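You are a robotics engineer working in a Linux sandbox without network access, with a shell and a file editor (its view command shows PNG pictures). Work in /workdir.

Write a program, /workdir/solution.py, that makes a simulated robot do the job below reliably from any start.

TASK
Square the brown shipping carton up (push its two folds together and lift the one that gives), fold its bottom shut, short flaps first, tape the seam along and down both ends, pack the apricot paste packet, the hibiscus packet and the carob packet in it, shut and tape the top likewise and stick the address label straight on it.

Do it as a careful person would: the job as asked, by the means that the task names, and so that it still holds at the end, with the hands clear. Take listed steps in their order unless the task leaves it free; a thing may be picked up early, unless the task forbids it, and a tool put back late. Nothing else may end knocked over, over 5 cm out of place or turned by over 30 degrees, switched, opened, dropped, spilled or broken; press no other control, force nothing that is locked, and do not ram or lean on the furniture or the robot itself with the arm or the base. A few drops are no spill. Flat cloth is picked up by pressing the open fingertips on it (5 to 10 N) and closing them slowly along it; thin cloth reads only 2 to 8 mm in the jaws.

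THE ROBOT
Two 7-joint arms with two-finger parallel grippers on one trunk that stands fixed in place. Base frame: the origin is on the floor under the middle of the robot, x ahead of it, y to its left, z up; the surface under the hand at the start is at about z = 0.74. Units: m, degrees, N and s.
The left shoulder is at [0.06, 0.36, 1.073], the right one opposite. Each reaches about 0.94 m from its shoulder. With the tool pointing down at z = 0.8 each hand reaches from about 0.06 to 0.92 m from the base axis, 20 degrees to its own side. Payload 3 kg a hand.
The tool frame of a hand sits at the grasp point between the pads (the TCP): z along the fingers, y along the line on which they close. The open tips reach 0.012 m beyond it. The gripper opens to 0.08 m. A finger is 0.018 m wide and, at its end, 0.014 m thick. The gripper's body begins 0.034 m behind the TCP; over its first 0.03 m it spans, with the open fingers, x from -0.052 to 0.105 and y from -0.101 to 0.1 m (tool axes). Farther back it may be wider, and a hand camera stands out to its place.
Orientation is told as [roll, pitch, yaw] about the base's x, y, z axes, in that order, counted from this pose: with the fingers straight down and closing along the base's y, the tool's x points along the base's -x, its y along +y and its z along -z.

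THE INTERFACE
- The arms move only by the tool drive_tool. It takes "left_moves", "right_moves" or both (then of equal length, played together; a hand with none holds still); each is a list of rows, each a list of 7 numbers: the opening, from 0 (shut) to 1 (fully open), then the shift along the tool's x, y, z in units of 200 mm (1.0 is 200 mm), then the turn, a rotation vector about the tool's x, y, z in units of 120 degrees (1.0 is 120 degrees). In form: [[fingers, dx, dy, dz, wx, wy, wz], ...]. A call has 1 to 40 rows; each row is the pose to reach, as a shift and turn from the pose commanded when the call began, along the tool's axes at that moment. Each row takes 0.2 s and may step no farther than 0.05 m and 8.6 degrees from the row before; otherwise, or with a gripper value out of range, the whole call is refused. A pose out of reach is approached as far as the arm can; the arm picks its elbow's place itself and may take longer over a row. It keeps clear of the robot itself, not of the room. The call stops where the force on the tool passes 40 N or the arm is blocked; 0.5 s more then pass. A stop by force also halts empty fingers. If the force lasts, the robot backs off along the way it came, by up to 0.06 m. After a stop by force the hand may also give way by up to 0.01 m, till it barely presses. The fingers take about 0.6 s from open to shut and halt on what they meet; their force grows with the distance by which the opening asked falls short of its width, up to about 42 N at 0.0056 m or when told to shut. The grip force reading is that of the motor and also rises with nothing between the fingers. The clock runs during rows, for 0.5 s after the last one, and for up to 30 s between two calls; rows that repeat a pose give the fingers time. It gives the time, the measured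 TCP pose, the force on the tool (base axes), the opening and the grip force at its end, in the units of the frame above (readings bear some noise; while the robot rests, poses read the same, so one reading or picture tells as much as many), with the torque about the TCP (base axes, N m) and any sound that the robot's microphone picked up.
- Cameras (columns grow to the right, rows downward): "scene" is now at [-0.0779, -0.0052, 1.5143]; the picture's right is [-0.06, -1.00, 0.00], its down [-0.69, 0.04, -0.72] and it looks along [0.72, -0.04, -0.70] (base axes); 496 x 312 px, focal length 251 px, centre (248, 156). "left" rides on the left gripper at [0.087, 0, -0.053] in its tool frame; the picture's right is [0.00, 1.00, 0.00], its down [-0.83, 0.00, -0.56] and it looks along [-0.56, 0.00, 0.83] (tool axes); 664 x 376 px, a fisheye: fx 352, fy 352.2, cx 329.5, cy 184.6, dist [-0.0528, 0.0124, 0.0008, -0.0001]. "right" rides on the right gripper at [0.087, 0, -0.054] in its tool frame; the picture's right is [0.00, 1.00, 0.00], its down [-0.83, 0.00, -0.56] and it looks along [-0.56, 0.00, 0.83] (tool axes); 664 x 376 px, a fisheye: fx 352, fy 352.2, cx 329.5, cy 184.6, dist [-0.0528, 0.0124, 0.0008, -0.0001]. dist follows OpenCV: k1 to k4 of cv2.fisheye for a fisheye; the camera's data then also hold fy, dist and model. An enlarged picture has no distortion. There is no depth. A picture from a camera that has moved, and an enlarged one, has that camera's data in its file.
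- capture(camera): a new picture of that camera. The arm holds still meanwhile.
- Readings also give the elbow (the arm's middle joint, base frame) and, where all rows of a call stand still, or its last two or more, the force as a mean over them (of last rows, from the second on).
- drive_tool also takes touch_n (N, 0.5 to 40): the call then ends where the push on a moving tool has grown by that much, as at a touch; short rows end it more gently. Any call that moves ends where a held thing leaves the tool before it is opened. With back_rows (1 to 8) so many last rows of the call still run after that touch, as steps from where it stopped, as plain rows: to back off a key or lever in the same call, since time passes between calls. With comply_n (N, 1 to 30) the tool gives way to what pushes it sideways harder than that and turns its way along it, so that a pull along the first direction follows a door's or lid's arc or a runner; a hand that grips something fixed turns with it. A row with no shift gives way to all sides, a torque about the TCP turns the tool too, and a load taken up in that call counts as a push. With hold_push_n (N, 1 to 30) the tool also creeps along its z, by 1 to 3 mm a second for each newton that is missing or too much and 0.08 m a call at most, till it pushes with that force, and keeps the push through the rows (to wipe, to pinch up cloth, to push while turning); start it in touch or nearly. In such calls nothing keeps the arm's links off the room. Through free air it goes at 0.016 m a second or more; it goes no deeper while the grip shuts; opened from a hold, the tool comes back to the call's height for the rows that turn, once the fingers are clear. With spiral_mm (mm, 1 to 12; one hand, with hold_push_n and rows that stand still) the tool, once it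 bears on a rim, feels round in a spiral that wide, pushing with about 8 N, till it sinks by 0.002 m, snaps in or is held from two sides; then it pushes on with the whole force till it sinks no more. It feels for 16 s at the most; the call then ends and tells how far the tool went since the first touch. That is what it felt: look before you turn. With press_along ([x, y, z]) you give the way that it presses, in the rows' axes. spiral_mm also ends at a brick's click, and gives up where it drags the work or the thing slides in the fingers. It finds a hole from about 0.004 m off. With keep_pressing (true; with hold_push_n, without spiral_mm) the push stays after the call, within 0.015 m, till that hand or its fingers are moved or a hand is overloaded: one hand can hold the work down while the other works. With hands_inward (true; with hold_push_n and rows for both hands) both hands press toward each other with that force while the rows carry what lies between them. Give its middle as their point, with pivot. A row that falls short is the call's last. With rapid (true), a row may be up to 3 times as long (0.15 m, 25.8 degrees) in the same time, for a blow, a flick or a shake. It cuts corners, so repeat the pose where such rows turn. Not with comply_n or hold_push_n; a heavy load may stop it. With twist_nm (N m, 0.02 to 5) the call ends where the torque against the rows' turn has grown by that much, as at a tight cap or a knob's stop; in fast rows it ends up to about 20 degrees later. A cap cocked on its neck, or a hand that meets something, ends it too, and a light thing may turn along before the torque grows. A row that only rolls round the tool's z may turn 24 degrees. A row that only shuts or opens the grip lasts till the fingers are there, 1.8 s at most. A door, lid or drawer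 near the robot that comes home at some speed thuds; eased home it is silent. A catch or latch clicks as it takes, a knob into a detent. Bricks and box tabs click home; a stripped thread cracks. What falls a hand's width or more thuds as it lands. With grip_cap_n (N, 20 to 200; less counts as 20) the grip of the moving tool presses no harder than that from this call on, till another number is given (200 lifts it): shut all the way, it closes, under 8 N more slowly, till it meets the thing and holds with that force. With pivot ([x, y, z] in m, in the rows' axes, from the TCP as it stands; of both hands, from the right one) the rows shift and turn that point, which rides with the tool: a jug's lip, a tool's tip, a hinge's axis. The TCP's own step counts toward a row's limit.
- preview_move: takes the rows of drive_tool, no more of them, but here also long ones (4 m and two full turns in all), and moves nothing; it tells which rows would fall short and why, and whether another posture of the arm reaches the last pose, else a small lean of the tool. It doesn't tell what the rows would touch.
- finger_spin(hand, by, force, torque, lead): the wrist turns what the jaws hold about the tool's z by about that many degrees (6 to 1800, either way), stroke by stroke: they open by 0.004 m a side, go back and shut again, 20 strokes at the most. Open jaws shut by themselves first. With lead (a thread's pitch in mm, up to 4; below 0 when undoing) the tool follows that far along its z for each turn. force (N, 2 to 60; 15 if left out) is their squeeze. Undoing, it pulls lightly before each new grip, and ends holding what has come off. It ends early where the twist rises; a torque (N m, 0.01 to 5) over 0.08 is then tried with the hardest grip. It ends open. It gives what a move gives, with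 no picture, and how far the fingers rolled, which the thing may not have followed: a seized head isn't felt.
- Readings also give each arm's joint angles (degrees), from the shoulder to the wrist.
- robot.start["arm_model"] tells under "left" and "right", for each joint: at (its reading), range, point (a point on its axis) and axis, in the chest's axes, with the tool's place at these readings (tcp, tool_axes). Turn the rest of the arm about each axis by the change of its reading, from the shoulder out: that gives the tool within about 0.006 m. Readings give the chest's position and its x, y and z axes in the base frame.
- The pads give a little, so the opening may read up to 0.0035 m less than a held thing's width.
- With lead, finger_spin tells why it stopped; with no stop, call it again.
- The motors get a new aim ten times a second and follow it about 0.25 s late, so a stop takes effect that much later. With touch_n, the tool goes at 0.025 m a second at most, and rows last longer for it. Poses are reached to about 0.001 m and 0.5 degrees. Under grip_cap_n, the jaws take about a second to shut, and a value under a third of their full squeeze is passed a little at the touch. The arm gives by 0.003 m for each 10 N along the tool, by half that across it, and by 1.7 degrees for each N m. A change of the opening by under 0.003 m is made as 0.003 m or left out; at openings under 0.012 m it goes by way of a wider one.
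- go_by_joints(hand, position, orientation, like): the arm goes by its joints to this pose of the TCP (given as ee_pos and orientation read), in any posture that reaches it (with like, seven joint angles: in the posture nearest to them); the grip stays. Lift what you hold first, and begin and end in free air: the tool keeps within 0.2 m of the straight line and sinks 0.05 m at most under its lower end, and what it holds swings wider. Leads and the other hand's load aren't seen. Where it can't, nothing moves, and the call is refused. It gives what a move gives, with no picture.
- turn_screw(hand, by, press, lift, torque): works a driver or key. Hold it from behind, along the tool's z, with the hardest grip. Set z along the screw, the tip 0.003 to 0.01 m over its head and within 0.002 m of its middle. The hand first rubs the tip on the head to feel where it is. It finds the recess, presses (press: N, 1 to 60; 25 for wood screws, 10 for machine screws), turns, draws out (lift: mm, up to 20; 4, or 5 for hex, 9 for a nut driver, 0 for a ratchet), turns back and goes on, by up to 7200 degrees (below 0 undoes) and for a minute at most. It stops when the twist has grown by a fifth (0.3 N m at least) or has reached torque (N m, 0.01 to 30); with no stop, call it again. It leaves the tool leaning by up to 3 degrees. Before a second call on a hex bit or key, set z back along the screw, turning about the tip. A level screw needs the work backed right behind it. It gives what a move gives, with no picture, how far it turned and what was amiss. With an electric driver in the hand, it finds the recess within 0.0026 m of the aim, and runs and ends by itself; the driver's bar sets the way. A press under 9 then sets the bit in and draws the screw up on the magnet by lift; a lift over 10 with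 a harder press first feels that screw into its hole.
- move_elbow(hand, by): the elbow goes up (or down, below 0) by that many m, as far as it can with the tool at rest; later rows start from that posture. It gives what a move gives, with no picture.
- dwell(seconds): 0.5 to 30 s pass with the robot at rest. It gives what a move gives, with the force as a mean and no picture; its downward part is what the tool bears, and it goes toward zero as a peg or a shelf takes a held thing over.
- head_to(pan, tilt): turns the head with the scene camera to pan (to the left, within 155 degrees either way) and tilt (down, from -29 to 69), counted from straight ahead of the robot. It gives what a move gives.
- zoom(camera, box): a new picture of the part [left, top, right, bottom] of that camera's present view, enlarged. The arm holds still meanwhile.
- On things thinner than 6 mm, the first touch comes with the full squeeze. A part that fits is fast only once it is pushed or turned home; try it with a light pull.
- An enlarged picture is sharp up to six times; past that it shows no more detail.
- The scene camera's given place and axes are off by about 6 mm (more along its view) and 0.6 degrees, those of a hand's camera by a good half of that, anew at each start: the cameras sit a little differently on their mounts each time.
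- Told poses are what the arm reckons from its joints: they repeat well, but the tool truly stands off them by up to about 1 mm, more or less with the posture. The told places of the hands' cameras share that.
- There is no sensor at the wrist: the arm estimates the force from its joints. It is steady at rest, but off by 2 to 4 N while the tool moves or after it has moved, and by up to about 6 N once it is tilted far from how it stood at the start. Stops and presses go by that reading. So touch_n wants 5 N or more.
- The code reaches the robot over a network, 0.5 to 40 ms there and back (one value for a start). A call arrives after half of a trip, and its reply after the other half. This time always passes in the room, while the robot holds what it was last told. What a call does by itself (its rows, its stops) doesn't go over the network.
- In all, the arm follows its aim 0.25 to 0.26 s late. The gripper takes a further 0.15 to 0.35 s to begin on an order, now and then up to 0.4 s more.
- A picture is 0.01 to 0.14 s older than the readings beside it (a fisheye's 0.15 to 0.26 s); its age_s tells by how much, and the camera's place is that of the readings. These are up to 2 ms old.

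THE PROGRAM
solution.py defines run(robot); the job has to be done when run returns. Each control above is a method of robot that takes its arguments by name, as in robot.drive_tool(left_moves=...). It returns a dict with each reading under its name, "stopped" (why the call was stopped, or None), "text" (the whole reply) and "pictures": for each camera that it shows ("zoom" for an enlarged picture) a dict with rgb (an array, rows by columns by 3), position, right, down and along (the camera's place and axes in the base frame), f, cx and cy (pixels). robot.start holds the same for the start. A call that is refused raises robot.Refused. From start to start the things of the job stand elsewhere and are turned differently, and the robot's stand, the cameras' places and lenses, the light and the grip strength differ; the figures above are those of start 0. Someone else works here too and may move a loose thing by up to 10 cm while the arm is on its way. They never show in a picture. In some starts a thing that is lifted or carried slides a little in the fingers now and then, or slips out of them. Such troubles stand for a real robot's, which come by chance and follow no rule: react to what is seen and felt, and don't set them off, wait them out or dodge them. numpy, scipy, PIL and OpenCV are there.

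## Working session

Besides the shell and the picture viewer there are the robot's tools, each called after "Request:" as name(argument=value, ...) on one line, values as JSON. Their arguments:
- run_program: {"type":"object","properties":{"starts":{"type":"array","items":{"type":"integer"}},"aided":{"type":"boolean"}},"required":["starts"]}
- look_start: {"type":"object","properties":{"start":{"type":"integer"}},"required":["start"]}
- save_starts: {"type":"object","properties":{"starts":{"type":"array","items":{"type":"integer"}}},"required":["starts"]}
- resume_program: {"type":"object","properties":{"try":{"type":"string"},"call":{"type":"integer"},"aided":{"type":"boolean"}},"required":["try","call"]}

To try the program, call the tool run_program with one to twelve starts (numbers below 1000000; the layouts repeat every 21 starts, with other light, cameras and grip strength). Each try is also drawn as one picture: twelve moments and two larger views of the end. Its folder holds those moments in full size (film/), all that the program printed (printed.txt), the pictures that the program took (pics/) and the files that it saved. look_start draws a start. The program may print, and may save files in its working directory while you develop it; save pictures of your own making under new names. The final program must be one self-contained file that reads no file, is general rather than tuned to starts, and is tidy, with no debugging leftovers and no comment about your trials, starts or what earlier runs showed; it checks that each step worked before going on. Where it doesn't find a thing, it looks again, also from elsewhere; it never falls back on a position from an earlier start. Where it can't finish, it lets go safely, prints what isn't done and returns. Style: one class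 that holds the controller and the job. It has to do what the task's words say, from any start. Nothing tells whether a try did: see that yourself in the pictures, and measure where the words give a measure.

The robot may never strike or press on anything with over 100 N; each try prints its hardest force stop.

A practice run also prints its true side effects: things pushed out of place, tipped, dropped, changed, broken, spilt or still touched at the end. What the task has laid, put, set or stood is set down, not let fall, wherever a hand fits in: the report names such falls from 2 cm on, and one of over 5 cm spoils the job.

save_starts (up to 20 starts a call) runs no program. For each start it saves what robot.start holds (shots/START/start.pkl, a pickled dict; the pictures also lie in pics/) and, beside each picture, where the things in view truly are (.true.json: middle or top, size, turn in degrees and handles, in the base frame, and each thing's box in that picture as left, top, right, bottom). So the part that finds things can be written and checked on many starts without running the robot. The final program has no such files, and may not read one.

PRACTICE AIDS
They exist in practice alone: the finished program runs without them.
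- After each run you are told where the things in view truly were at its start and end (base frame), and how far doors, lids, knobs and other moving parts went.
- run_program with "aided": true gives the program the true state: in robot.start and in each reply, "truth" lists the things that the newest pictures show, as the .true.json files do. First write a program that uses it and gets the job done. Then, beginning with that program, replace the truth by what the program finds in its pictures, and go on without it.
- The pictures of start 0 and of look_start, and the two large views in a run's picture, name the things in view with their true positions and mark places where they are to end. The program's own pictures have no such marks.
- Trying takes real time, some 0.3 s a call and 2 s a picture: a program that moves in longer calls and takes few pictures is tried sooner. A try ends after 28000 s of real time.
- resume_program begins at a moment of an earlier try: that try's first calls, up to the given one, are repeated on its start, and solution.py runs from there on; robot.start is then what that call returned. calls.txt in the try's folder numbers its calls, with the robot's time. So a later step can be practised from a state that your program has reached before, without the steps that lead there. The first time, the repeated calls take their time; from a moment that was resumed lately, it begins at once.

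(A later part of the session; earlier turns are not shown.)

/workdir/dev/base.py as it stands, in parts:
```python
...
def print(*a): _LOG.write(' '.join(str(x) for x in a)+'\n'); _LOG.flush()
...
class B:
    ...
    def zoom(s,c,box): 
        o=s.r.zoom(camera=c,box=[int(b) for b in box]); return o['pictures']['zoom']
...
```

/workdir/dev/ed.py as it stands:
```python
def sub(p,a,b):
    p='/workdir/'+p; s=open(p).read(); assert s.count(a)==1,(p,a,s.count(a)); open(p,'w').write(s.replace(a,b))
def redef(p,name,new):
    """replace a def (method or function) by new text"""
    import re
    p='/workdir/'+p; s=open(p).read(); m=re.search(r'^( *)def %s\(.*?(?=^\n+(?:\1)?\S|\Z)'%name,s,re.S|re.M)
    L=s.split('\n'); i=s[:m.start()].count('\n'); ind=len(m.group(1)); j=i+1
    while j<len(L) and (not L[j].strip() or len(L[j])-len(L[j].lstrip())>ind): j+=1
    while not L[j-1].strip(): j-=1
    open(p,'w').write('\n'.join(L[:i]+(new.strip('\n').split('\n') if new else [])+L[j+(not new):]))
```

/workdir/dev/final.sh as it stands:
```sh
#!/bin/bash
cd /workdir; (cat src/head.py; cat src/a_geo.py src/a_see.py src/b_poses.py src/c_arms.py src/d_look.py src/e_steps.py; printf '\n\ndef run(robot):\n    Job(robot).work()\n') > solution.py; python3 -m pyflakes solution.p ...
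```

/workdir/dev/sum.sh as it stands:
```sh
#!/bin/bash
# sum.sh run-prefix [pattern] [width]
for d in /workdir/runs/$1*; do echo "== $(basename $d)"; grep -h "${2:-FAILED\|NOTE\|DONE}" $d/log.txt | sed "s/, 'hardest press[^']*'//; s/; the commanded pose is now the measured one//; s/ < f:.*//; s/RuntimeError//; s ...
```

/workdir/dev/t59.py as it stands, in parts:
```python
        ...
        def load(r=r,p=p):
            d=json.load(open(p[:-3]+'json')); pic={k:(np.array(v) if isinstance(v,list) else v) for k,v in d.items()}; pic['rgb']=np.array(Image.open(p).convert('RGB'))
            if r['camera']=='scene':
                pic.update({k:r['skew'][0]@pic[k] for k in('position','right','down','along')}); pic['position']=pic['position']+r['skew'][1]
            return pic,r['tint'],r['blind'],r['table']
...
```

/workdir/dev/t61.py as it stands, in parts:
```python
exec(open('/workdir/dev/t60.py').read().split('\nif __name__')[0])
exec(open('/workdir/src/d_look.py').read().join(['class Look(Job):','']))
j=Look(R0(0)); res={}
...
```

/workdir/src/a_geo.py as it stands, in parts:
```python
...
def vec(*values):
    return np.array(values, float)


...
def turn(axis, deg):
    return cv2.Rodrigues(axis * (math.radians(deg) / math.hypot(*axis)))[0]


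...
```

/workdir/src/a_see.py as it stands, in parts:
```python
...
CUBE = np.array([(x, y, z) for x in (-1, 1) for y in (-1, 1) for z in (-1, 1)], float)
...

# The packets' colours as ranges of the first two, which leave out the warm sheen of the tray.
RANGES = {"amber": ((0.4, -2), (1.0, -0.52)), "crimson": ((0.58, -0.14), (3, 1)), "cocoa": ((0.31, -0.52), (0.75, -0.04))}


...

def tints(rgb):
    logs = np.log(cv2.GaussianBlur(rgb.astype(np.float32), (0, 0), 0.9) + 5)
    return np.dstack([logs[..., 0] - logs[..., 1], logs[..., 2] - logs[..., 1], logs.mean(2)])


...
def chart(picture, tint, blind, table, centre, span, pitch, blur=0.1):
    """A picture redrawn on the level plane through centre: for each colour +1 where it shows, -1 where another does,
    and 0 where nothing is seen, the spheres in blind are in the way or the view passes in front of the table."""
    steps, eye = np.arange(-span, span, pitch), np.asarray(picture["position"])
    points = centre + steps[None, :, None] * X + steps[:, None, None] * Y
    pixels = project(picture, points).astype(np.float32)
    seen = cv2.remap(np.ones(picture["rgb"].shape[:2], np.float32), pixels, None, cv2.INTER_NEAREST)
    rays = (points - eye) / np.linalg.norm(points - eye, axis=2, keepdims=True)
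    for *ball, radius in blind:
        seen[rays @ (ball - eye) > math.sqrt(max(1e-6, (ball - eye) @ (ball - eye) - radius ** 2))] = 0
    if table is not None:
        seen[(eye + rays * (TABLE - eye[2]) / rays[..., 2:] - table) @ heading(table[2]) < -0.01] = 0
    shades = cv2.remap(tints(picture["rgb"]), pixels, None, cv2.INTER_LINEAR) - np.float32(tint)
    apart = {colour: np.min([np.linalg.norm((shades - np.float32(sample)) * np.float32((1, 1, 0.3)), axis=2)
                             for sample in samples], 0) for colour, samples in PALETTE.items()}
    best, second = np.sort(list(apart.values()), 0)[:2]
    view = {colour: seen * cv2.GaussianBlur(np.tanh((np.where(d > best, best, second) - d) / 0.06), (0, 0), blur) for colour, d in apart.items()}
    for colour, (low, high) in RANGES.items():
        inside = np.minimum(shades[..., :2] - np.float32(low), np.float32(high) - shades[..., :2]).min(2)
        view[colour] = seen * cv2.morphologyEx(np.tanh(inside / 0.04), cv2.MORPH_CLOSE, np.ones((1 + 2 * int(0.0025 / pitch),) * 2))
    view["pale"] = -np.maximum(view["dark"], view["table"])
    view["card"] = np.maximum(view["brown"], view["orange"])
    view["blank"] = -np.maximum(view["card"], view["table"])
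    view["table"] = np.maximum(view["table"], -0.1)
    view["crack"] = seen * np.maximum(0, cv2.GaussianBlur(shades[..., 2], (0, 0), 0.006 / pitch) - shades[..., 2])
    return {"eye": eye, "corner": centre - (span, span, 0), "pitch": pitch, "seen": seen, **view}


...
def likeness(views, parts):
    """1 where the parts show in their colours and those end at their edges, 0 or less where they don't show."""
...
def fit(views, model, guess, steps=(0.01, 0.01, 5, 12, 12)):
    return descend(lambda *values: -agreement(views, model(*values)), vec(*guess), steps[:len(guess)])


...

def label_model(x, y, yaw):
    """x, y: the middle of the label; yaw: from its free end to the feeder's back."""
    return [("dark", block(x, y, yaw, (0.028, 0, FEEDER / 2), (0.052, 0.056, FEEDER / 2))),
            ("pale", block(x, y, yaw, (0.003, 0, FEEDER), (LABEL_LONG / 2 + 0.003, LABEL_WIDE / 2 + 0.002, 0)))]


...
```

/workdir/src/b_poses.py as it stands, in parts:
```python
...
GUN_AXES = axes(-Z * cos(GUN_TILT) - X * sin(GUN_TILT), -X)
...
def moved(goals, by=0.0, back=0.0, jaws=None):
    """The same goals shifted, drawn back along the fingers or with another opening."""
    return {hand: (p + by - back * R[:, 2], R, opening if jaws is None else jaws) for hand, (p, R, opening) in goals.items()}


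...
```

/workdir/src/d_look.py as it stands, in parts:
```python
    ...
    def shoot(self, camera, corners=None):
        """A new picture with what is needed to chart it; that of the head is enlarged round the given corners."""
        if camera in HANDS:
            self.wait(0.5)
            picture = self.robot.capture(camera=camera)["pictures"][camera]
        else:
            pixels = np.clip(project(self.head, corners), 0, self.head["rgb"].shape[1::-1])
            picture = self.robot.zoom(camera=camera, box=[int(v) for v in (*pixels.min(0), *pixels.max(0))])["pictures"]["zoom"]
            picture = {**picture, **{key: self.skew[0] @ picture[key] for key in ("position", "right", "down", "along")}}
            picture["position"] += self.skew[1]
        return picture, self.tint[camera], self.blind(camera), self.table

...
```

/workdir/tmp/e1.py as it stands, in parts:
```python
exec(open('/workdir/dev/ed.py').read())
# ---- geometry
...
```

Request:
run_program(starts=[16,10], aided=true)

```text
start 16: the program ran to its end; ended at 146 s after 101 calls; force stops 0; side effects: none; picture: runs/068_start16/film.png
truly, at the start (base frame, m): brown shipping carton middle [0.587, 0.387, 0.742], turned -44.0 degrees; apricot paste packet middle [0.299, 0.68, 0.759], turned 39.0 degrees; brown shipping carton inside top [0.555, 0.355, 0.813], turned -44.0 degrees; hibiscus packet middle [0.353, 0.614, 0.764], turned 39.0 degrees; carob packet middle [0.407, 0.548, 0.762], turned 39.0 degrees; address label middle [0.802, 0.111, 0.815], turned -32.0 degrees; brown shipping carton left bottom flap middle [0.504, 0.353, 0.748], turned to 0.0 degrees (shut 90.0, open 0.0); brown shipping carton front bottom flap middle [0.526, 0.325,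 0.742], turned to 0.0 degrees (shut 90.0, open 0.0); brown shipping carton left wall middle [0.561, 0.412, 0.748], turned to 2.0 degrees (shut 90.0, open 0.0); packet tray middle [0.353, 0.614, 0.746], turned -51.0 degrees; brown shipping carton left top flap middle [0.619, 0.471, 0.748], turned to 0.0 degrees (shut 90.0, open 0.0); brown shipping carton front top flap middle [0.647, 0.449, 0.742], turned to 0.0 degrees (shut 90.0, open 0.0); brown shipping carton back bottom flap middle [0.626, 0.228, 0.751], turned to 0.0 degrees (shut 90.0, open 0.0); brown shipping carton right bottom flap middle [0.654, 0.206, 0.744], turned to -0.0 degrees (shut 90.0, open 0.0); brown shipping carton back wall middle [0.687, 0.289, 0.751], turned to 178.0 degrees (shut 90.0, open 0.0); red tape gun middle [0.484, 0.776, 0.769], turned -45.0 degrees
truly, at the end (base frame, m): apricot paste packet middle [0.299, 0.68, 0.759], turned 39.0 degrees; brown shipping carton inside top [0.555, 0.355, 0.813], turned -44.0 degrees; hibiscus packet middle [0.353, 0.614, 0.764], turned 39.0 degrees; carob packet middle [0.407, 0.548, 0.762], turned 39.0 degrees; address label middle [0.802, 0.111, 0.815], turned -32.0 degrees; red tape gun middle [0.487, 0.783, 0.769], turned -38.0 degrees; packet tray middle [0.353, 0.614, 0.746], turned -51.0 degrees; brown shipping carton left top flap middle [0.619, 0.471, 0.748], turned to 0.0 degrees (shut 90.0, open 0.0); large halva tin middle [0.682, 1.121, 0.785], turned -45.0 degrees; brown shipping carton left wall middle [0.561, 0.412, 0.748], turned to 2.0 degrees (shut 90.0, open 0.0)
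truly, parts that move: brown shipping carton left bottom flap turns from 90 (shut) to 0 (open) degrees: 0 at the start, 0 to 0 on the way, 0 at the end; brown shipping carton front bottom flap turns from 90 (shut) to 0 (open) degrees: 0 at the start, 0 to 0 on the way, 0 at the end; brown shipping carton left wall turns from 90 (shut) to 0 (open) degrees: 2 at the start, 2 to 2 on the way, 2 at the end; brown shipping carton left top flap turns from 90 (shut) to 0 (open) degrees: 0 at the start, 0 to 0 on the way, 0 at the end; brown shipping carton front top flap turns from 90 (shut) to 0 (open) degrees: 0 at the start, 0 to 0 on the way, 0 at the end; brown shipping carton back bottom flap turns from 90 (shut) to 0 (open) degrees: 0 at the start, 0 to 0 on the way, 0 at the end; brown shipping carton right bottom flap turns from 90 (shut) to 0 (open) degrees: -0 at the start, -0 to -0 on the way, -0 at the end; brown shipping carton back wall turns from 90 (shut) to 0 (open) degrees: 178 at the start, 178 to 178 on the way, 178 at the end

start 10: the program ran to its end; ended at 165 s after 110 calls; force stops 0; side effects: none; picture: runs/068_start10/film.png
truly, at the start (base frame, m): brown shipping carton middle [0.721, -0.107, 0.742], turned -79.0 degrees; apricot paste packet middle [0.705, 0.312, 0.759], turned -15.0 degrees; brown shipping carton inside top [0.677, -0.115, 0.813], turned -79.0 degrees; hibiscus packet middle [0.682, 0.23, 0.764], turned -15.0 degrees; carob packet middle [0.66, 0.148, 0.762], turned -15.0 degrees; address label middle [0.681, -0.429, 0.815], turned -82.0 degrees; packet tray middle [0.682, 0.23, 0.746], turned -105.0 degrees; brown shipping carton back bottom flap middle [0.662, -0.26, 0.751], turned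 to 0.0 degrees (shut 90.0, open 0.0); brown shipping carton front bottom flap middle [0.636, -0.123, 0.742], turned to 0.0 degrees (shut 90.0, open 0.0); brown shipping carton left bottom flap middle [0.633, -0.088, 0.748], turned to 0.0 degrees (shut 90.0, open 0.0); brown shipping carton back wall middle [0.747, -0.244, 0.751], turned to 178.0 degrees (shut 90.0, open 0.0); label feeder middle [0.707, -0.425, 0.777], turned -82.0 degrees; brown shipping carton left wall middle [0.714, -0.072, 0.748], turned to 2.0 degrees (shut 90.0, open 0.0); red tape gun middle [0.906, 0.282, 0.769], turned -91.0 degrees; brown shipping carton back top flap middle [0.832, -0.228, 0.751], turned to 0.0 degrees (shut 90.0, open 0.0); brown shipping carton front top flap middle [0.806, -0.09, 0.742], turned to 0.0 degrees (shut 90.0, open 0.0)
truly, at the end (base frame, m): apricot paste packet middle [0.705, 0.312, 0.759], turned -15.0 degrees; brown shipping carton inside top [0.677, -0.115, 0.813], turned -79.0 degrees; hibiscus packet middle [0.682, 0.23, 0.764], turned -15.0 degrees; carob packet middle [0.66, 0.148, 0.762], turned -15.0 degrees; address label middle [0.681, -0.429, 0.815], turned -82.0 degrees; red tape gun middle [0.903, 0.284, 0.769], turned -84.0 degrees; packet tray middle [0.682, 0.23, 0.746], turned -105.0 degrees; brown shipping carton left top flap middle [0.795, -0.056, 0.748], turned to 0.0 degrees (shut 90.0, open 0.0); large halva tin middle [1.275, 0.36, 0.785], turned -90.0 degrees; brown shipping carton left wall middle [0.714, -0.072, 0.748], turned to 2.0 degrees (shut 90.0, open 0.0); label feeder middle [0.707, -0.425, 0.777], turned -82.0 degrees
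truly, parts that move: brown shipping carton back bottom flap turns from 90 (shut) to 0 (open) degrees: 0 at the start, 0 to 0 on the way, 0 at the end; brown shipping carton front bottom flap turns from 90 (shut) to 0 (open) degrees: 0 at the start, 0 to 0 on the way, 0 at the end; brown shipping carton left bottom flap turns from 90 (shut) to 0 (open) degrees: 0 at the start, 0 to 0 on the way, 0 at the end; brown shipping carton back wall turns from 90 (shut) to 0 (open) degrees: 178 at the start, 178 to 178 on the way, 178 at the end; brown shipping carton left wall turns from 90 (shut) to 0 (open) degrees: 2 at the start, 2 to 2 on the way, 2 at the end; brown shipping carton back top flap turns from 90 (shut) to 0 (open) degrees: 0 at the start, 0 to 0 on the way, 0 at the end; brown shipping carton front top flap turns from 90 (shut) to 0 (open) degrees: 0 at the start, 0 to 0 on the way, 0 at the end; brown shipping carton left top flap turns from 90 (shut) to 0 (open) degrees: 0 at the start, 0 to 0 on the way, 0 at the end
```

```bash
cd /workdir; dev/sum.sh 068 "GUN\|FAILED\|NOTE"; cat > dev/t63.py <<'E'
exec(open('/workdir/dev/t60.py').read().split('\nif __name__')[0])
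D=[pickle.load(open(f,'rb')) for f in sorted(glob.glob('/workdir/runs/068*/gun?.pkl'))]
if __name__=='__main__':
    ims=[cv2.resize(d['shot'][0]['rgb'][...,::-1],None,fx=.6,fy=.6) for d in D[1::2]]
    cv2.imwrite('/workdir/tmp/m.png',np.vstack([np.hstack(ims[:3]),np.hstack((ims[3:]+ims)[:3])]))
E
python3 dev/t63.py x
```

```text
== 068_start10
   GUN 0 30.0 88 [-43 18 4]
   GUN 0 29.0 88 [-43 17 4]
   GUN 7 52.0 81 [-44 17 -2]
   GUN 7 47.0 81 [-44 17 -2]
   GUN -5 11.0 95 [-42 17 7]
   GUN -5 13.0 95 [-42 17 7]
== 068_start16
   GUN 0 8.0 90 [-43 18 2]
   GUN 0 8.0 90 [-43 18 2]
   GUN 7 28.0 84 [-45 18 -3]
   GUN 7 24.0 84 [-44 18 -2]
   GUN -5 -21.0 100 [-42 19 9]
   GUN -5 -16.0 99 [-41 18 9]
```

View /workdir/tmp/m.png

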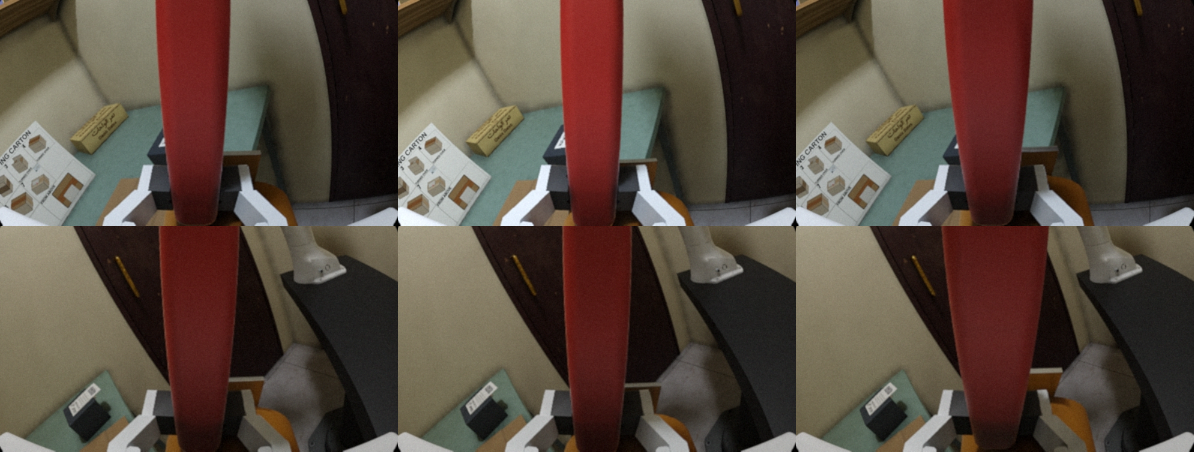

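```bash
cd /workdir && python3 - <<'E'
exec(open('/workdir/dev/ed.py').read())
sub('src/a_see.py','''def label_model(x, y, yaw):''','''def handle_model(aside, up, droop):
    """The gun's handle, held at the origin as the gun would lie, but shifted and with its head down by droop."""
    return [("scarlet", (CUBE * (0.08, 0.011, 0.015) + (-0.06, aside, up)) @ turn(Y, droop).T)]


def label_model(x, y, yaw):''')
sub('src/a_see.py','''# The packets' colours as ranges of the first two, which leave out the warm sheen of the tray.
RANGES = {"amber": ((0.4, -2), (1.0, -0.52)), "crimson": ((0.58, -0.14), (3, 1)), "cocoa": ((0.31, -0.52), (0.75, -0.04))}
''','''# Colours as ranges of the first two, for things that have to be told from duller surroundings of the same hue.
RANGES = {"amber": ((0.4, -2), (1.0, -0.52)), "crimson": ((0.58, -0.14), (3, 1)), "cocoa": ((0.31, -0.52), (0.75, -0.04)),
          "scarlet": ((0.8, -0.6), (3, 1))}
''')
sub('src/a_see.py','''def tints(rgb):''','''def shifted(picture, R, by):
    """The same picture with its camera turned by R about the origin and then moved."""
    return {**picture, **{key: R @ picture[key] for key in ("right", "down", "along")}, "position": R @ picture["position"] + by}


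def tints(rgb):''')
sub('src/d_look.py','''            picture = self.robot.zoom(camera=camera, box=[int(v) for v in (*pixels.min(0), *pixels.max(0))])["pictures"]["zoom"]
            picture = {**picture, **{key: self.skew[0] @ picture[key] for key in ("position", "right", "down", "along")}}
            picture["position"] += self.skew[1]
''','''            picture = shifted(self.robot.zoom(camera=camera, box=[int(v) for v in (*pixels.min(0), *pixels.max(0))])["pictures"]["zoom"], *self.skew)
''')
E
cat > tmp/a.py <<'E'
exec(open('/workdir/dev/t63.py').read().split('\nif __name__')[0])
ims=[]
for d in D:
    p,R=d['pose']; G=GUN_AXES@R.T; pic=shifted(d['shot'][0],G,-G@p)
    v=[chart(pic,d['shot'][1],[],None,vec(-0.045,0,0.008),0.055,0.0003)]
    f=fit(v,handle_model,(0,-0.007,0),(0.002,0.002,3)); sh=tints(pic['rgb'])-d['shot'][1]
    print(d['T']['tilt']-90,np.round(f*(1000,1000,1),1),'%.2f'%likeness(v,handle_model(*f)),sh[50,330],sh[300,330],sh[50,430])
    ims.append(cv2.resize((127+127*v[0]['scarlet']).astype(np.uint8),None,fx=.5,fy=.5))
cv2.imwrite('/workdir/tmp/m.png',np.hstack(ims[1::2]))
E
python3 tmp/a.py x
```

```text
-2 [ -1.  -14.6  -4.8] 0.89 [ 1.375 -0.077 -0.768] [ 1.223 -0.038 -0.948] [ 0.221 -0.086  0.163]
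-2 [ -0.9 -14.6  -5. ] 0.88 [ 1.369 -0.062 -0.787] [ 1.236 -0.096 -1.101] [ 0.233 -0.135 -0.113]
-9 [ -1.2 -17.  -11.5] 0.93 [ 1.347 -0.073 -0.628] [ 1.316 -0.001 -0.911] [ 0.215 -0.094  0.139]
-9 [ -1.4 -17.  -11.5] 0.93 [ 1.339 -0.036 -0.519] [ 1.326 -0.058 -0.849] [ 0.245 -0.128  0.027]
5 [ -1.5 -14.1   3.7] 0.84 [ 1.258 -0.041 -0.762] [ 1.252 -0.005 -1.065] [ 0.231 -0.088  0.126]
5 [ -1.3 -12.3   1.4] 0.81 [ 1.337 -0.054 -0.878] [ 1.235 -0.054 -1.096] [ 0.256 -0.119 -0.11 ]
0 [  0.9 -13.7  -1.5] 0.81 [ 1.306 -0.065 -1.058] [ 1.061 -0.013 -1.17 ] [ 0.233 -0.141 -0.171]
0 [  0.5 -14.1  -1. ] 0.80 [ 1.321 -0.08  -1.101] [ 1.139  0.013 -1.237] [ 0.237 -0.141 -0.171]
-6 [  1.  -15.5  -7.6] 0.85 [ 1.334 -0.126 -1.194] [ 1.147  0.032 -1.289] [ 0.239 -0.148 -0.237]
-6 [  0.6 -15.3  -6.8] 0.89 [ 1.272 -0.084 -1.114] [ 1.127 -0.008 -1.295] [ 0.242 -0.153 -0.165]
10 [  0.9 -18.1  14.3] 0.76 [ 1.124 -0.017 -0.961] [ 1.118 -0.066 -1.231] [ 0.24  -0.137 -0.185]
9 [  1.1 -20.7  16.6] 0.89 [ 1.232  0.007 -1.026] [ 1.095  0.044 -1.108] [ 0.241 -0.126 -0.174]
```

View /workdir/tmp/m.png

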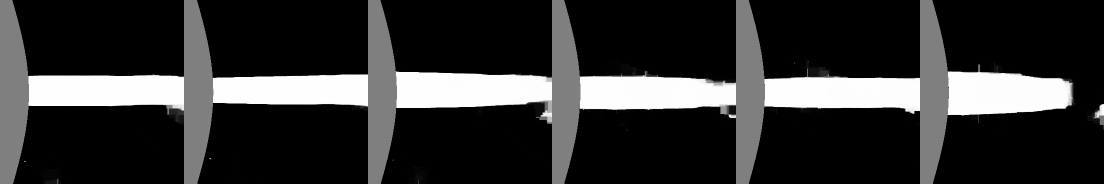

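```bash
cd /workdir && cat > tmp/a.py <<'E'
exec(open('/workdir/dev/t63.py').read().split('\nif __name__')[0])
for d in D:
    p,R=d['pose']; G=GUN_AXES@R.T; pic=shifted(d['shot'][0],G,-G@p); o=[]
    for c,span in((-0.058,0.022),(-0.052,0.027),(-0.047,0.032)):
        v=chart(pic,d['shot'][1],[],None,vec(c,0,0),span,0.0002)
        w=(v['scarlet']>0).sum(0)*0.0002; k,m=np.polyfit(np.linspace(-span,span,len(w)),1/w,1)
        o.append('%.1f w%.1f s%.2f'%(np.degrees(np.arctan(v['eye'][2]*k/m)),1000/m,v['seen'].mean()))
    print(d['T']['tilt']-90,' | '.join(o),v['eye'])
E
python3 tmp/a.py x
```

```text
-2 -0.8 w21.0 s1.00 | -1.2 w21.0 s1.00 | 0.1 w20.9 s1.00 [-0.082  0.001  0.061]
-2 -1.4 w20.9 s1.00 | -0.9 w21.0 s1.00 | 0.3 w20.9 s1.00 [-0.082  0.001  0.061]
-9 -8.7 w18.6 s1.00 | -8.2 w18.8 s1.00 | -7.5 w19.0 s1.00 [-0.082  0.001  0.061]
-9 -8.8 w18.6 s1.00 | -8.2 w18.8 s1.00 | -7.3 w19.0 s1.00 [-0.081  0.     0.061]
5 5.5 w24.3 s1.00 | 6.0 w24.1 s1.00 | 7.9 w23.7 s1.00 [-0.081  0.     0.061]
5 5.8 w24.2 s1.00 | 6.5 w23.9 s1.00 | 8.1 w23.5 s1.00 [-0.082  0.     0.061]
0 1.0 w22.5 s1.00 | 2.0 w22.4 s1.00 | 3.2 w22.2 s1.00 [-0.082  0.     0.061]
0 -3.8 w22.8 s1.00 | 0.7 w22.6 s1.00 | 2.8 w22.4 s1.00 [-0.082  0.     0.061]
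-6 -9.2 w20.3 s1.00 | -5.6 w20.4 s1.00 | -3.3 w20.4 s1.00 [-0.081  0.001  0.06 ]
-6 -10.5 w20.7 s1.00 | -6.8 w20.8 s1.00 | -3.3 w20.8 s1.00 [-0.082  0.     0.061]
10 11.7 w28.0 s1.00 | 13.7 w27.3 s1.00 | 16.0 w26.5 s1.00 [-0.082  0.     0.061]
9 7.9 w28.8 s1.00 | 12.2 w28.0 s1.00 | 16.1 w27.1 s1.00 [-0.082  0.001  0.06 ]
```

```bash
cd /workdir && python3 - <<'E'
exec(open('/workdir/dev/ed.py').read())
redef('src/a_see.py','handle_model','')
sub('src/a_see.py','np.ones((1 + 2 * int(0.0025 / pitch),) * 2))','np.ones((5 if pitch < 0.002 else 1,) * 2))')
sub('src/a_see.py','"scarlet": ((0.8, -0.6), (3, 1))','"scarlet": ((0.88, -0.6), (3, 1))')
E
sed -n '/^def gun_model/,/^def label_model/p' src/a_see.py; cat > tmp/a.py <<'E'
exec(open('/workdir/dev/t63.py').read().split('\nif __name__')[0])
for d in D:
    p,R=d['pose']; G=GUN_AXES@R.T; pic=shifted(d['shot'][0],G,-G@p); o=[]
    for c,span in((-0.058,0.022),(-0.054,0.026)):
        v=chart(pic,d['shot'][1],[],None,vec(c,0,0),span,0.0002)
        w=(v['scarlet']>0).sum(0)*0.0002; k,m=np.polyfit(np.linspace(-span,span,len(w)),1/w,1)
        o.append('%.1f w%.1f %.1f'%(np.degrees(0.052*k/m),1000/m,50*(1-0.0218*m)))
    print(d['T']['tilt']-90,' | '.join(o))
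E
python3 tmp/a.py x
```

```text
def gun_model(x, y, yaw):
    """x, y: the middle of the roll; yaw: from the handle to the head."""
    return [("red", block(x, y, yaw, (-0.126, -0.022, 0.029), (0.064, 0.011, 0.015))),
            ("orange", disc(x, y, 0.053, 0.005, 0.053)), ("red", disc(x, y, 0.036, 0.056, 0.058))]



def label_model(x, y, yaw):
-2 -0.8 w20.9 -2.2 | -0.8 w20.9 -2.2
-2 -0.4 w20.9 -2.3 | 0.0 w20.8 -2.3
-9 -7.5 w18.4 -9.1 | -7.2 w18.6 -8.6
-9 -7.5 w18.4 -9.1 | -7.0 w18.6 -8.6
5 5.2 w24.2 4.9 | 5.6 w24.0 4.5
5 5.3 w24.1 4.8 | 6.0 w23.9 4.3
0 1.1 w21.9 0.3 | 1.5 w21.9 0.2
0 0.9 w22.0 0.5 | 1.3 w22.0 0.4
-6 -5.3 w19.6 -5.6 | -4.6 w19.7 -5.4
-6 -5.4 w19.9 -4.9 | -4.8 w20.0 -4.6
10 11.9 w27.4 10.2 | 13.3 w26.8 9.4
9 10.7 w27.6 10.6 | 12.0 w27.1 9.8
```

```bash
cd /workdir && wc -l src/*.py && cat dev/mk.sh dev/final.sh && cat src/head.py && cat src/a_geo.py
```

```text
  178 src/a_geo.py
  230 src/a_see.py
  192 src/b_poses.py
  275 src/c_arms.py
  155 src/d_look.py
  443 src/e_steps.py
    5 src/head.py
 1478 total
#!/bin/bash
# mk.sh first last tries [run folders to take the state from; RUN:STEP gives another first step]
cd /workdir; cat src/a_geo.py src/a_see.py src/b_poses.py src/c_arms.py src/d_look.py src/e_steps.py dev/dbg.py > solution.py
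python3 - "$@" <<'P'
import sys,pickle,base64,zlib
first,last,tries=map(int,sys.argv[1:4]); s='\ndef run(robot):\n    j=Dev(robot); first=%d\n'%first
if len(sys.argv)>4:
    ds=[]
    for r in sys.argv[4:]:
        r,k=(r.split(':')+[first])[:2]; r=r.replace('runs/','')
        d=pickle.load(open('runs/%s/state%02d.pkl'%(r,int(k)),'rb')); print(r,'resume at call',d['n']); ds.append({**d,'first':int(k),'head':{**d['head'],'rgb':0*d['head']['rgb']}})
    s+='    import base64,zlib; ds=pickle.loads(zlib.decompress(base64.b64decode(%r)))\n'%base64.b64encode(zlib.compress(pickle.dumps(ds)))
    s+='    d=min(ds,key=lambda d:sum(math.dist(d["aim"][h][0],j.aim[h][0]) for h in HANDS)+0.001*abs(d.get("time",j.state["time"])-j.state["time"])+(math.dist(d["C"],j.robot.T["C"]["centre"]) if "C" in d and "C" in j.robot.T else 0)); j.robot.n=d.pop("n"); first=d.pop("first"); j.__dict__.update(d)\n'
open('solution.py','a').write(s+'    j.drive(first,%d,%d)\n'%(last,tries))
P
python3 -m pyflakes solution.py 2>/dev/null; python3 -c "import ast;ast.parse(open('solution.py').read())"
#!/bin/bash
cd /workdir; (cat src/head.py; cat src/a_geo.py src/a_see.py src/b_poses.py src/c_arms.py src/d_look.py src/e_steps.py; printf '\n\ndef run(robot):\n    Job(robot).work()\n') > solution.py; python3 -m pyflakes solution.py 2>/dev/null; python3 -c "import ast;ast.parse(open('solution.py').read())"
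"""Makes up a flat shipping carton, packs three packets in it, tapes it shut and labels it, with two arms.

Things are found by fitting coloured models to the cameras' pictures. A place is (x, y, yaw) on the table;
lengths are in m, angles in degrees and forces in N.
"""
import contextlib
import functools
import itertools
import math

import cv2
import numpy as np
from scipy.optimize import minimize
from scipy.spatial.transform import Rotation

X, Y, Z = np.eye(3)
TOOL_DOWN = np.diag([-1.0, 1.0, -1.0])
HANDS = ("left", "right")
SHOULDER = {"left": np.array([0.06, 0.36, 1.073]), "right": np.array([0.06, -0.36, 1.073])}
MIRROR = {"left": np.array([1.0, 1, 1]), "right": np.array([1.0, -1, 1])}
JOINT_LOW = np.array([-164.0, -99, -164, 30, -164, -33, -209])
JOINT_HIGH = np.array([164.0, 99, 164, 174, 164, 179, 119])


def vec(*values):
    return np.array(values, float)


def sin(deg):
    return math.sin(math.radians(deg))


def cos(deg):
    return math.cos(math.radians(deg))


def unit(v):
    return v / math.hypot(*v)


def heading(deg):
    return vec(cos(deg), sin(deg), 0)


def yaw_of(v):
    return math.degrees(math.atan2(v[1], v[0]))


def wrap(deg, period=360):
    return (deg + period / 2) % period - period / 2


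def left_of(v):
    return vec(-v[1], v[0], 0)


def flat(v):
    return vec(v[0], v[1], 0)


def turn(axis, deg):
    return cv2.Rodrigues(axis * (math.radians(deg) / math.hypot(*axis)))[0]


def axes(z, x):
    """Tool axes with the fingers along z and the camera towards x."""
    z = unit(z)
    x = unit(x - z * (x @ z))
    return np.column_stack([x, np.cross(z, x), z])


def leaning(d, deg, camera=1):
    """Fingers down and leaning towards d, side by side across d; camera on the side of d or opposite."""
    return axes(d * sin(deg) - Z * cos(deg), camera * (d * cos(deg) + Z * sin(deg)))


def placing(point, R, tool_point):
    """The pose with axes R that brings a point of the tool to a point of the room."""
    return np.asarray(point, float) - R @ np.asarray(tool_point, float), R


def beads(a, b, count, radius):
    """Spheres on a line, as rows of x, y, z, radius."""
    return vec(*a, radius) + np.arange(count)[:, None] / (count - 1) * vec(*np.subtract(b, a), 0)


PALM = np.vstack([beads((0, -0.077, -0.06), (0, 0.077, -0.06), 5, 0.03), beads((0, 0, -0.11), (0, 0, -0.25), 4, 0.05),
                  beads((0.04, 0, -0.07), (0.087, 0, -0.055), 2, 0.022), (-0.04, 0, -0.057, 0.02)])


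def fingers(jaws):
    return np.array([(0, side * (0.04 * jaws + y), z, radius) for side in (-1, 1)
                     for y, z, radius in ((0.007, 0.002, 0.011), (0.013, -0.014, 0.013), (0.019, -0.03, 0.016))])


def links(q):
    """Axes of the left arm's upper arm, forearm and its bowed end, and the places of its elbow and wrist."""
    upper = turn(Z, -q[0]) @ turn(Y, q[1]) @ turn(Z, -q[2])
    lower = upper @ turn(Y, q[3])
    elbow = SHOULDER["left"] + upper @ vec(0.0825, 0, 0.316)
    return upper, lower, lower @ turn(Z, -q[4]), elbow, elbow + lower @ vec(-0.0825, 0, 0.384)


def forward(hand, q):
    """The tool pose at the given joint angles."""
    bow, wrist = links(q)[2::2]
    flange, mirror = bow @ turn(Y, q[5]), MIRROR[hand]
    return (wrist + flange @ vec(-0.088, 0, 0.207)) * mirror, mirror[:, None] * (flange @ turn(Z, -q[6])) * mirror


def postures(hand, p, R):
    """All joint solutions of a tool pose, sampled along the last joint: angles, elbow tilts, elbows, wrists, forearm ends."""
    mirror = MIRROR[hand]
    p, R, shoulder = p * mirror, mirror[:, None] * R * mirror, SHOULDER["left"]
    q7 = np.radians(np.tile(np.arange(JOINT_LOW[6] + 2, JOINT_HIGH[6], 3.0), 2))
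    branch = np.repeat([1.0, -1.0], len(q7) // 2)
    x6, z6 = np.outer(np.cos(q7), R[:, 0]) + np.outer(np.sin(q7), R[:, 1]), R[:, 2]
    d = p - 0.207 * z6 + 0.088 * x6 - shoulder
    upper, lower = math.hypot(0.316, 0.0825), math.hypot(0.384, 0.0825)
    crank = math.atan2(0.0825, 0.316)
    with np.errstate(invalid="ignore", divide="ignore"):
        q4 = np.arccos(((d * d).sum(1) - upper ** 2 - lower ** 2) / (2 * upper * lower))
        q4 += crank + math.atan2(0.0825, 0.384)
        dx, dz = upper * np.sin(crank - q4) - 0.0825, upper * np.cos(crank - q4) + 0.384
        along, side = d @ z6, (d * x6).sum(1)
        q6 = branch * np.arccos(dz / np.hypot(along, side)) - np.arctan2(side, along)
        c6, s6, c4, s4 = (f(a)[:, None] for a in (q6, q4) for f in (np.cos, np.sin))
        z4, x5 = c6 * z6 - s6 * x6, c6 * x6 + s6 * z6
        x4 = (d - dz[:, None] * z4) / dx[:, None]
        y4 = np.cross(z4, x4)
        q5 = np.arctan2(-(x5 * y4).sum(1), (x5 * x4).sum(1))
        z3, x3 = c4 * z4 - s4 * x4, c4 * x4 + s4 * z4
        sign = np.where(y4[:, 1] * z3[:, 0] - y4[:, 0] * z3[:, 1] < 0, -1.0, 1.0)
        q2, q1 = sign * np.arccos(z3[:, 2]), np.arctan2(-sign * z3[:, 1], sign * z3[:, 0])
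        y2 = np.column_stack([np.sin(q1), np.cos(q1), 0 * q1])
        q3 = np.arctan2(-(x3 * y2).sum(1), (x3 * np.cross(y2, z3)).sum(1))
        q = np.degrees(np.column_stack([q1, q2, q3, q4, q5, q6, q7]))
        q[:, 5] = wrap(q[:, 5] - 73) + 73
        ok = ((q > JOINT_LOW) & (q < JOINT_HIGH)).all(1)
        elbow = shoulder + 0.316 * z3 + 0.0825 * x3
        level = np.cross(Z, d)
        tilt = np.degrees(np.arccos(np.clip((y4 * level).sum(1) / np.linalg.norm(level, axis=1), -1, 1)))
    wrist = (d + shoulder)[ok]
    return q[ok], tilt[ok], elbow[ok] * mirror, wrist * mirror, (wrist - 0.08 * np.cross(z6, x6[ok])) * mirror


def strains(q, tilt):
    """How awkward postures are: elbow swung out, joints near their ends, arm stretched, wrist straight or folded right back."""
    room = np.minimum(q - JOINT_LOW, JOINT_HIGH - q)
    return ((tilt / 45) ** 2 + np.clip(1 - room / vec(20, 20, 20, 25, 20, 20, 25), 0, 1) ** 2 @ vec(2, 2, 2, 7, 2, 2, 2)
            + np.clip(1 - q[:, 5] / 25, 0, 2) ** 2 + (np.maximum(q[:, 5] - 135, 0) / 8) ** 2 + (q[:, 0] / 150) ** 2 + (q[:, 2] / 90) ** 2)


def spheres(hand, q, jaws):
    """The arm and its hand at the given joint angles, as rows of x, y, z, radius."""
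    upper, lower, bow, elbow, wrist = links(q)
    inner = -bow[:, 1]
    arm = np.vstack([beads(SHOULDER["left"], elbow, 4, 0.07), beads(elbow - 0.06 * upper[:, 1], elbow + 0.06 * upper[:, 1], 2, 0.057),
                     beads(elbow, wrist - 0.24 * lower[:, 2], 3, 0.06), beads(wrist, wrist + 0.08 * inner, 2, 0.052),
                     beads(wrist - 0.18 * lower[:, 2] + 0.05 * inner, wrist - 0.05 * lower[:, 2] + 0.09 * inner, 3, 0.037)])
    return np.vstack([arm * (*MIRROR[hand], 1), carried(np.vstack([PALM, fingers(jaws)]), *forward(hand, q))])


def carried(balls, p, R):
    return np.column_stack([p + balls[:, :3] @ R.T, balls[:, 3]])


def gap(a, b):
    return (np.linalg.norm(a[:, None, :3] - b[:, :3], axis=2) - a[:, 3:] - b[:, 3]).min()


def clash(a, b):
    """How far the spheres of two arms come inside the room that the robot keeps free round their links."""
    a, b = (np.column_stack([balls[:, :3], balls[:, 3] + 0.018 * (balls[:, 3] > 0.035)]) for balls in (a, b))
    return (min(0, gap(a, b)) / 0.01) ** 2


def clearances(balls, blocks):
    """The least distance of spheres from each block: rows of x, y, yaw, middle and half sizes, as for block()."""
    dx, dy, up = balls[:, :1] - blocks[:, 0], balls[:, 1:2] - blocks[:, 1], balls[:, 2:3] - TABLE + 0 * blocks[:, 0]
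    c, s = np.cos(np.radians(blocks[:, 2])), np.sin(np.radians(blocks[:, 2]))
    outside = abs(np.dstack([c * dx + s * dy, c * dy - s * dx, up]) - blocks[:, 3:6]) - blocks[:, 6:]
    return (np.linalg.norm(np.maximum(outside, 0), axis=2) + np.minimum(outside.max(2), 0) - balls[:, 3:]).min(0)
```

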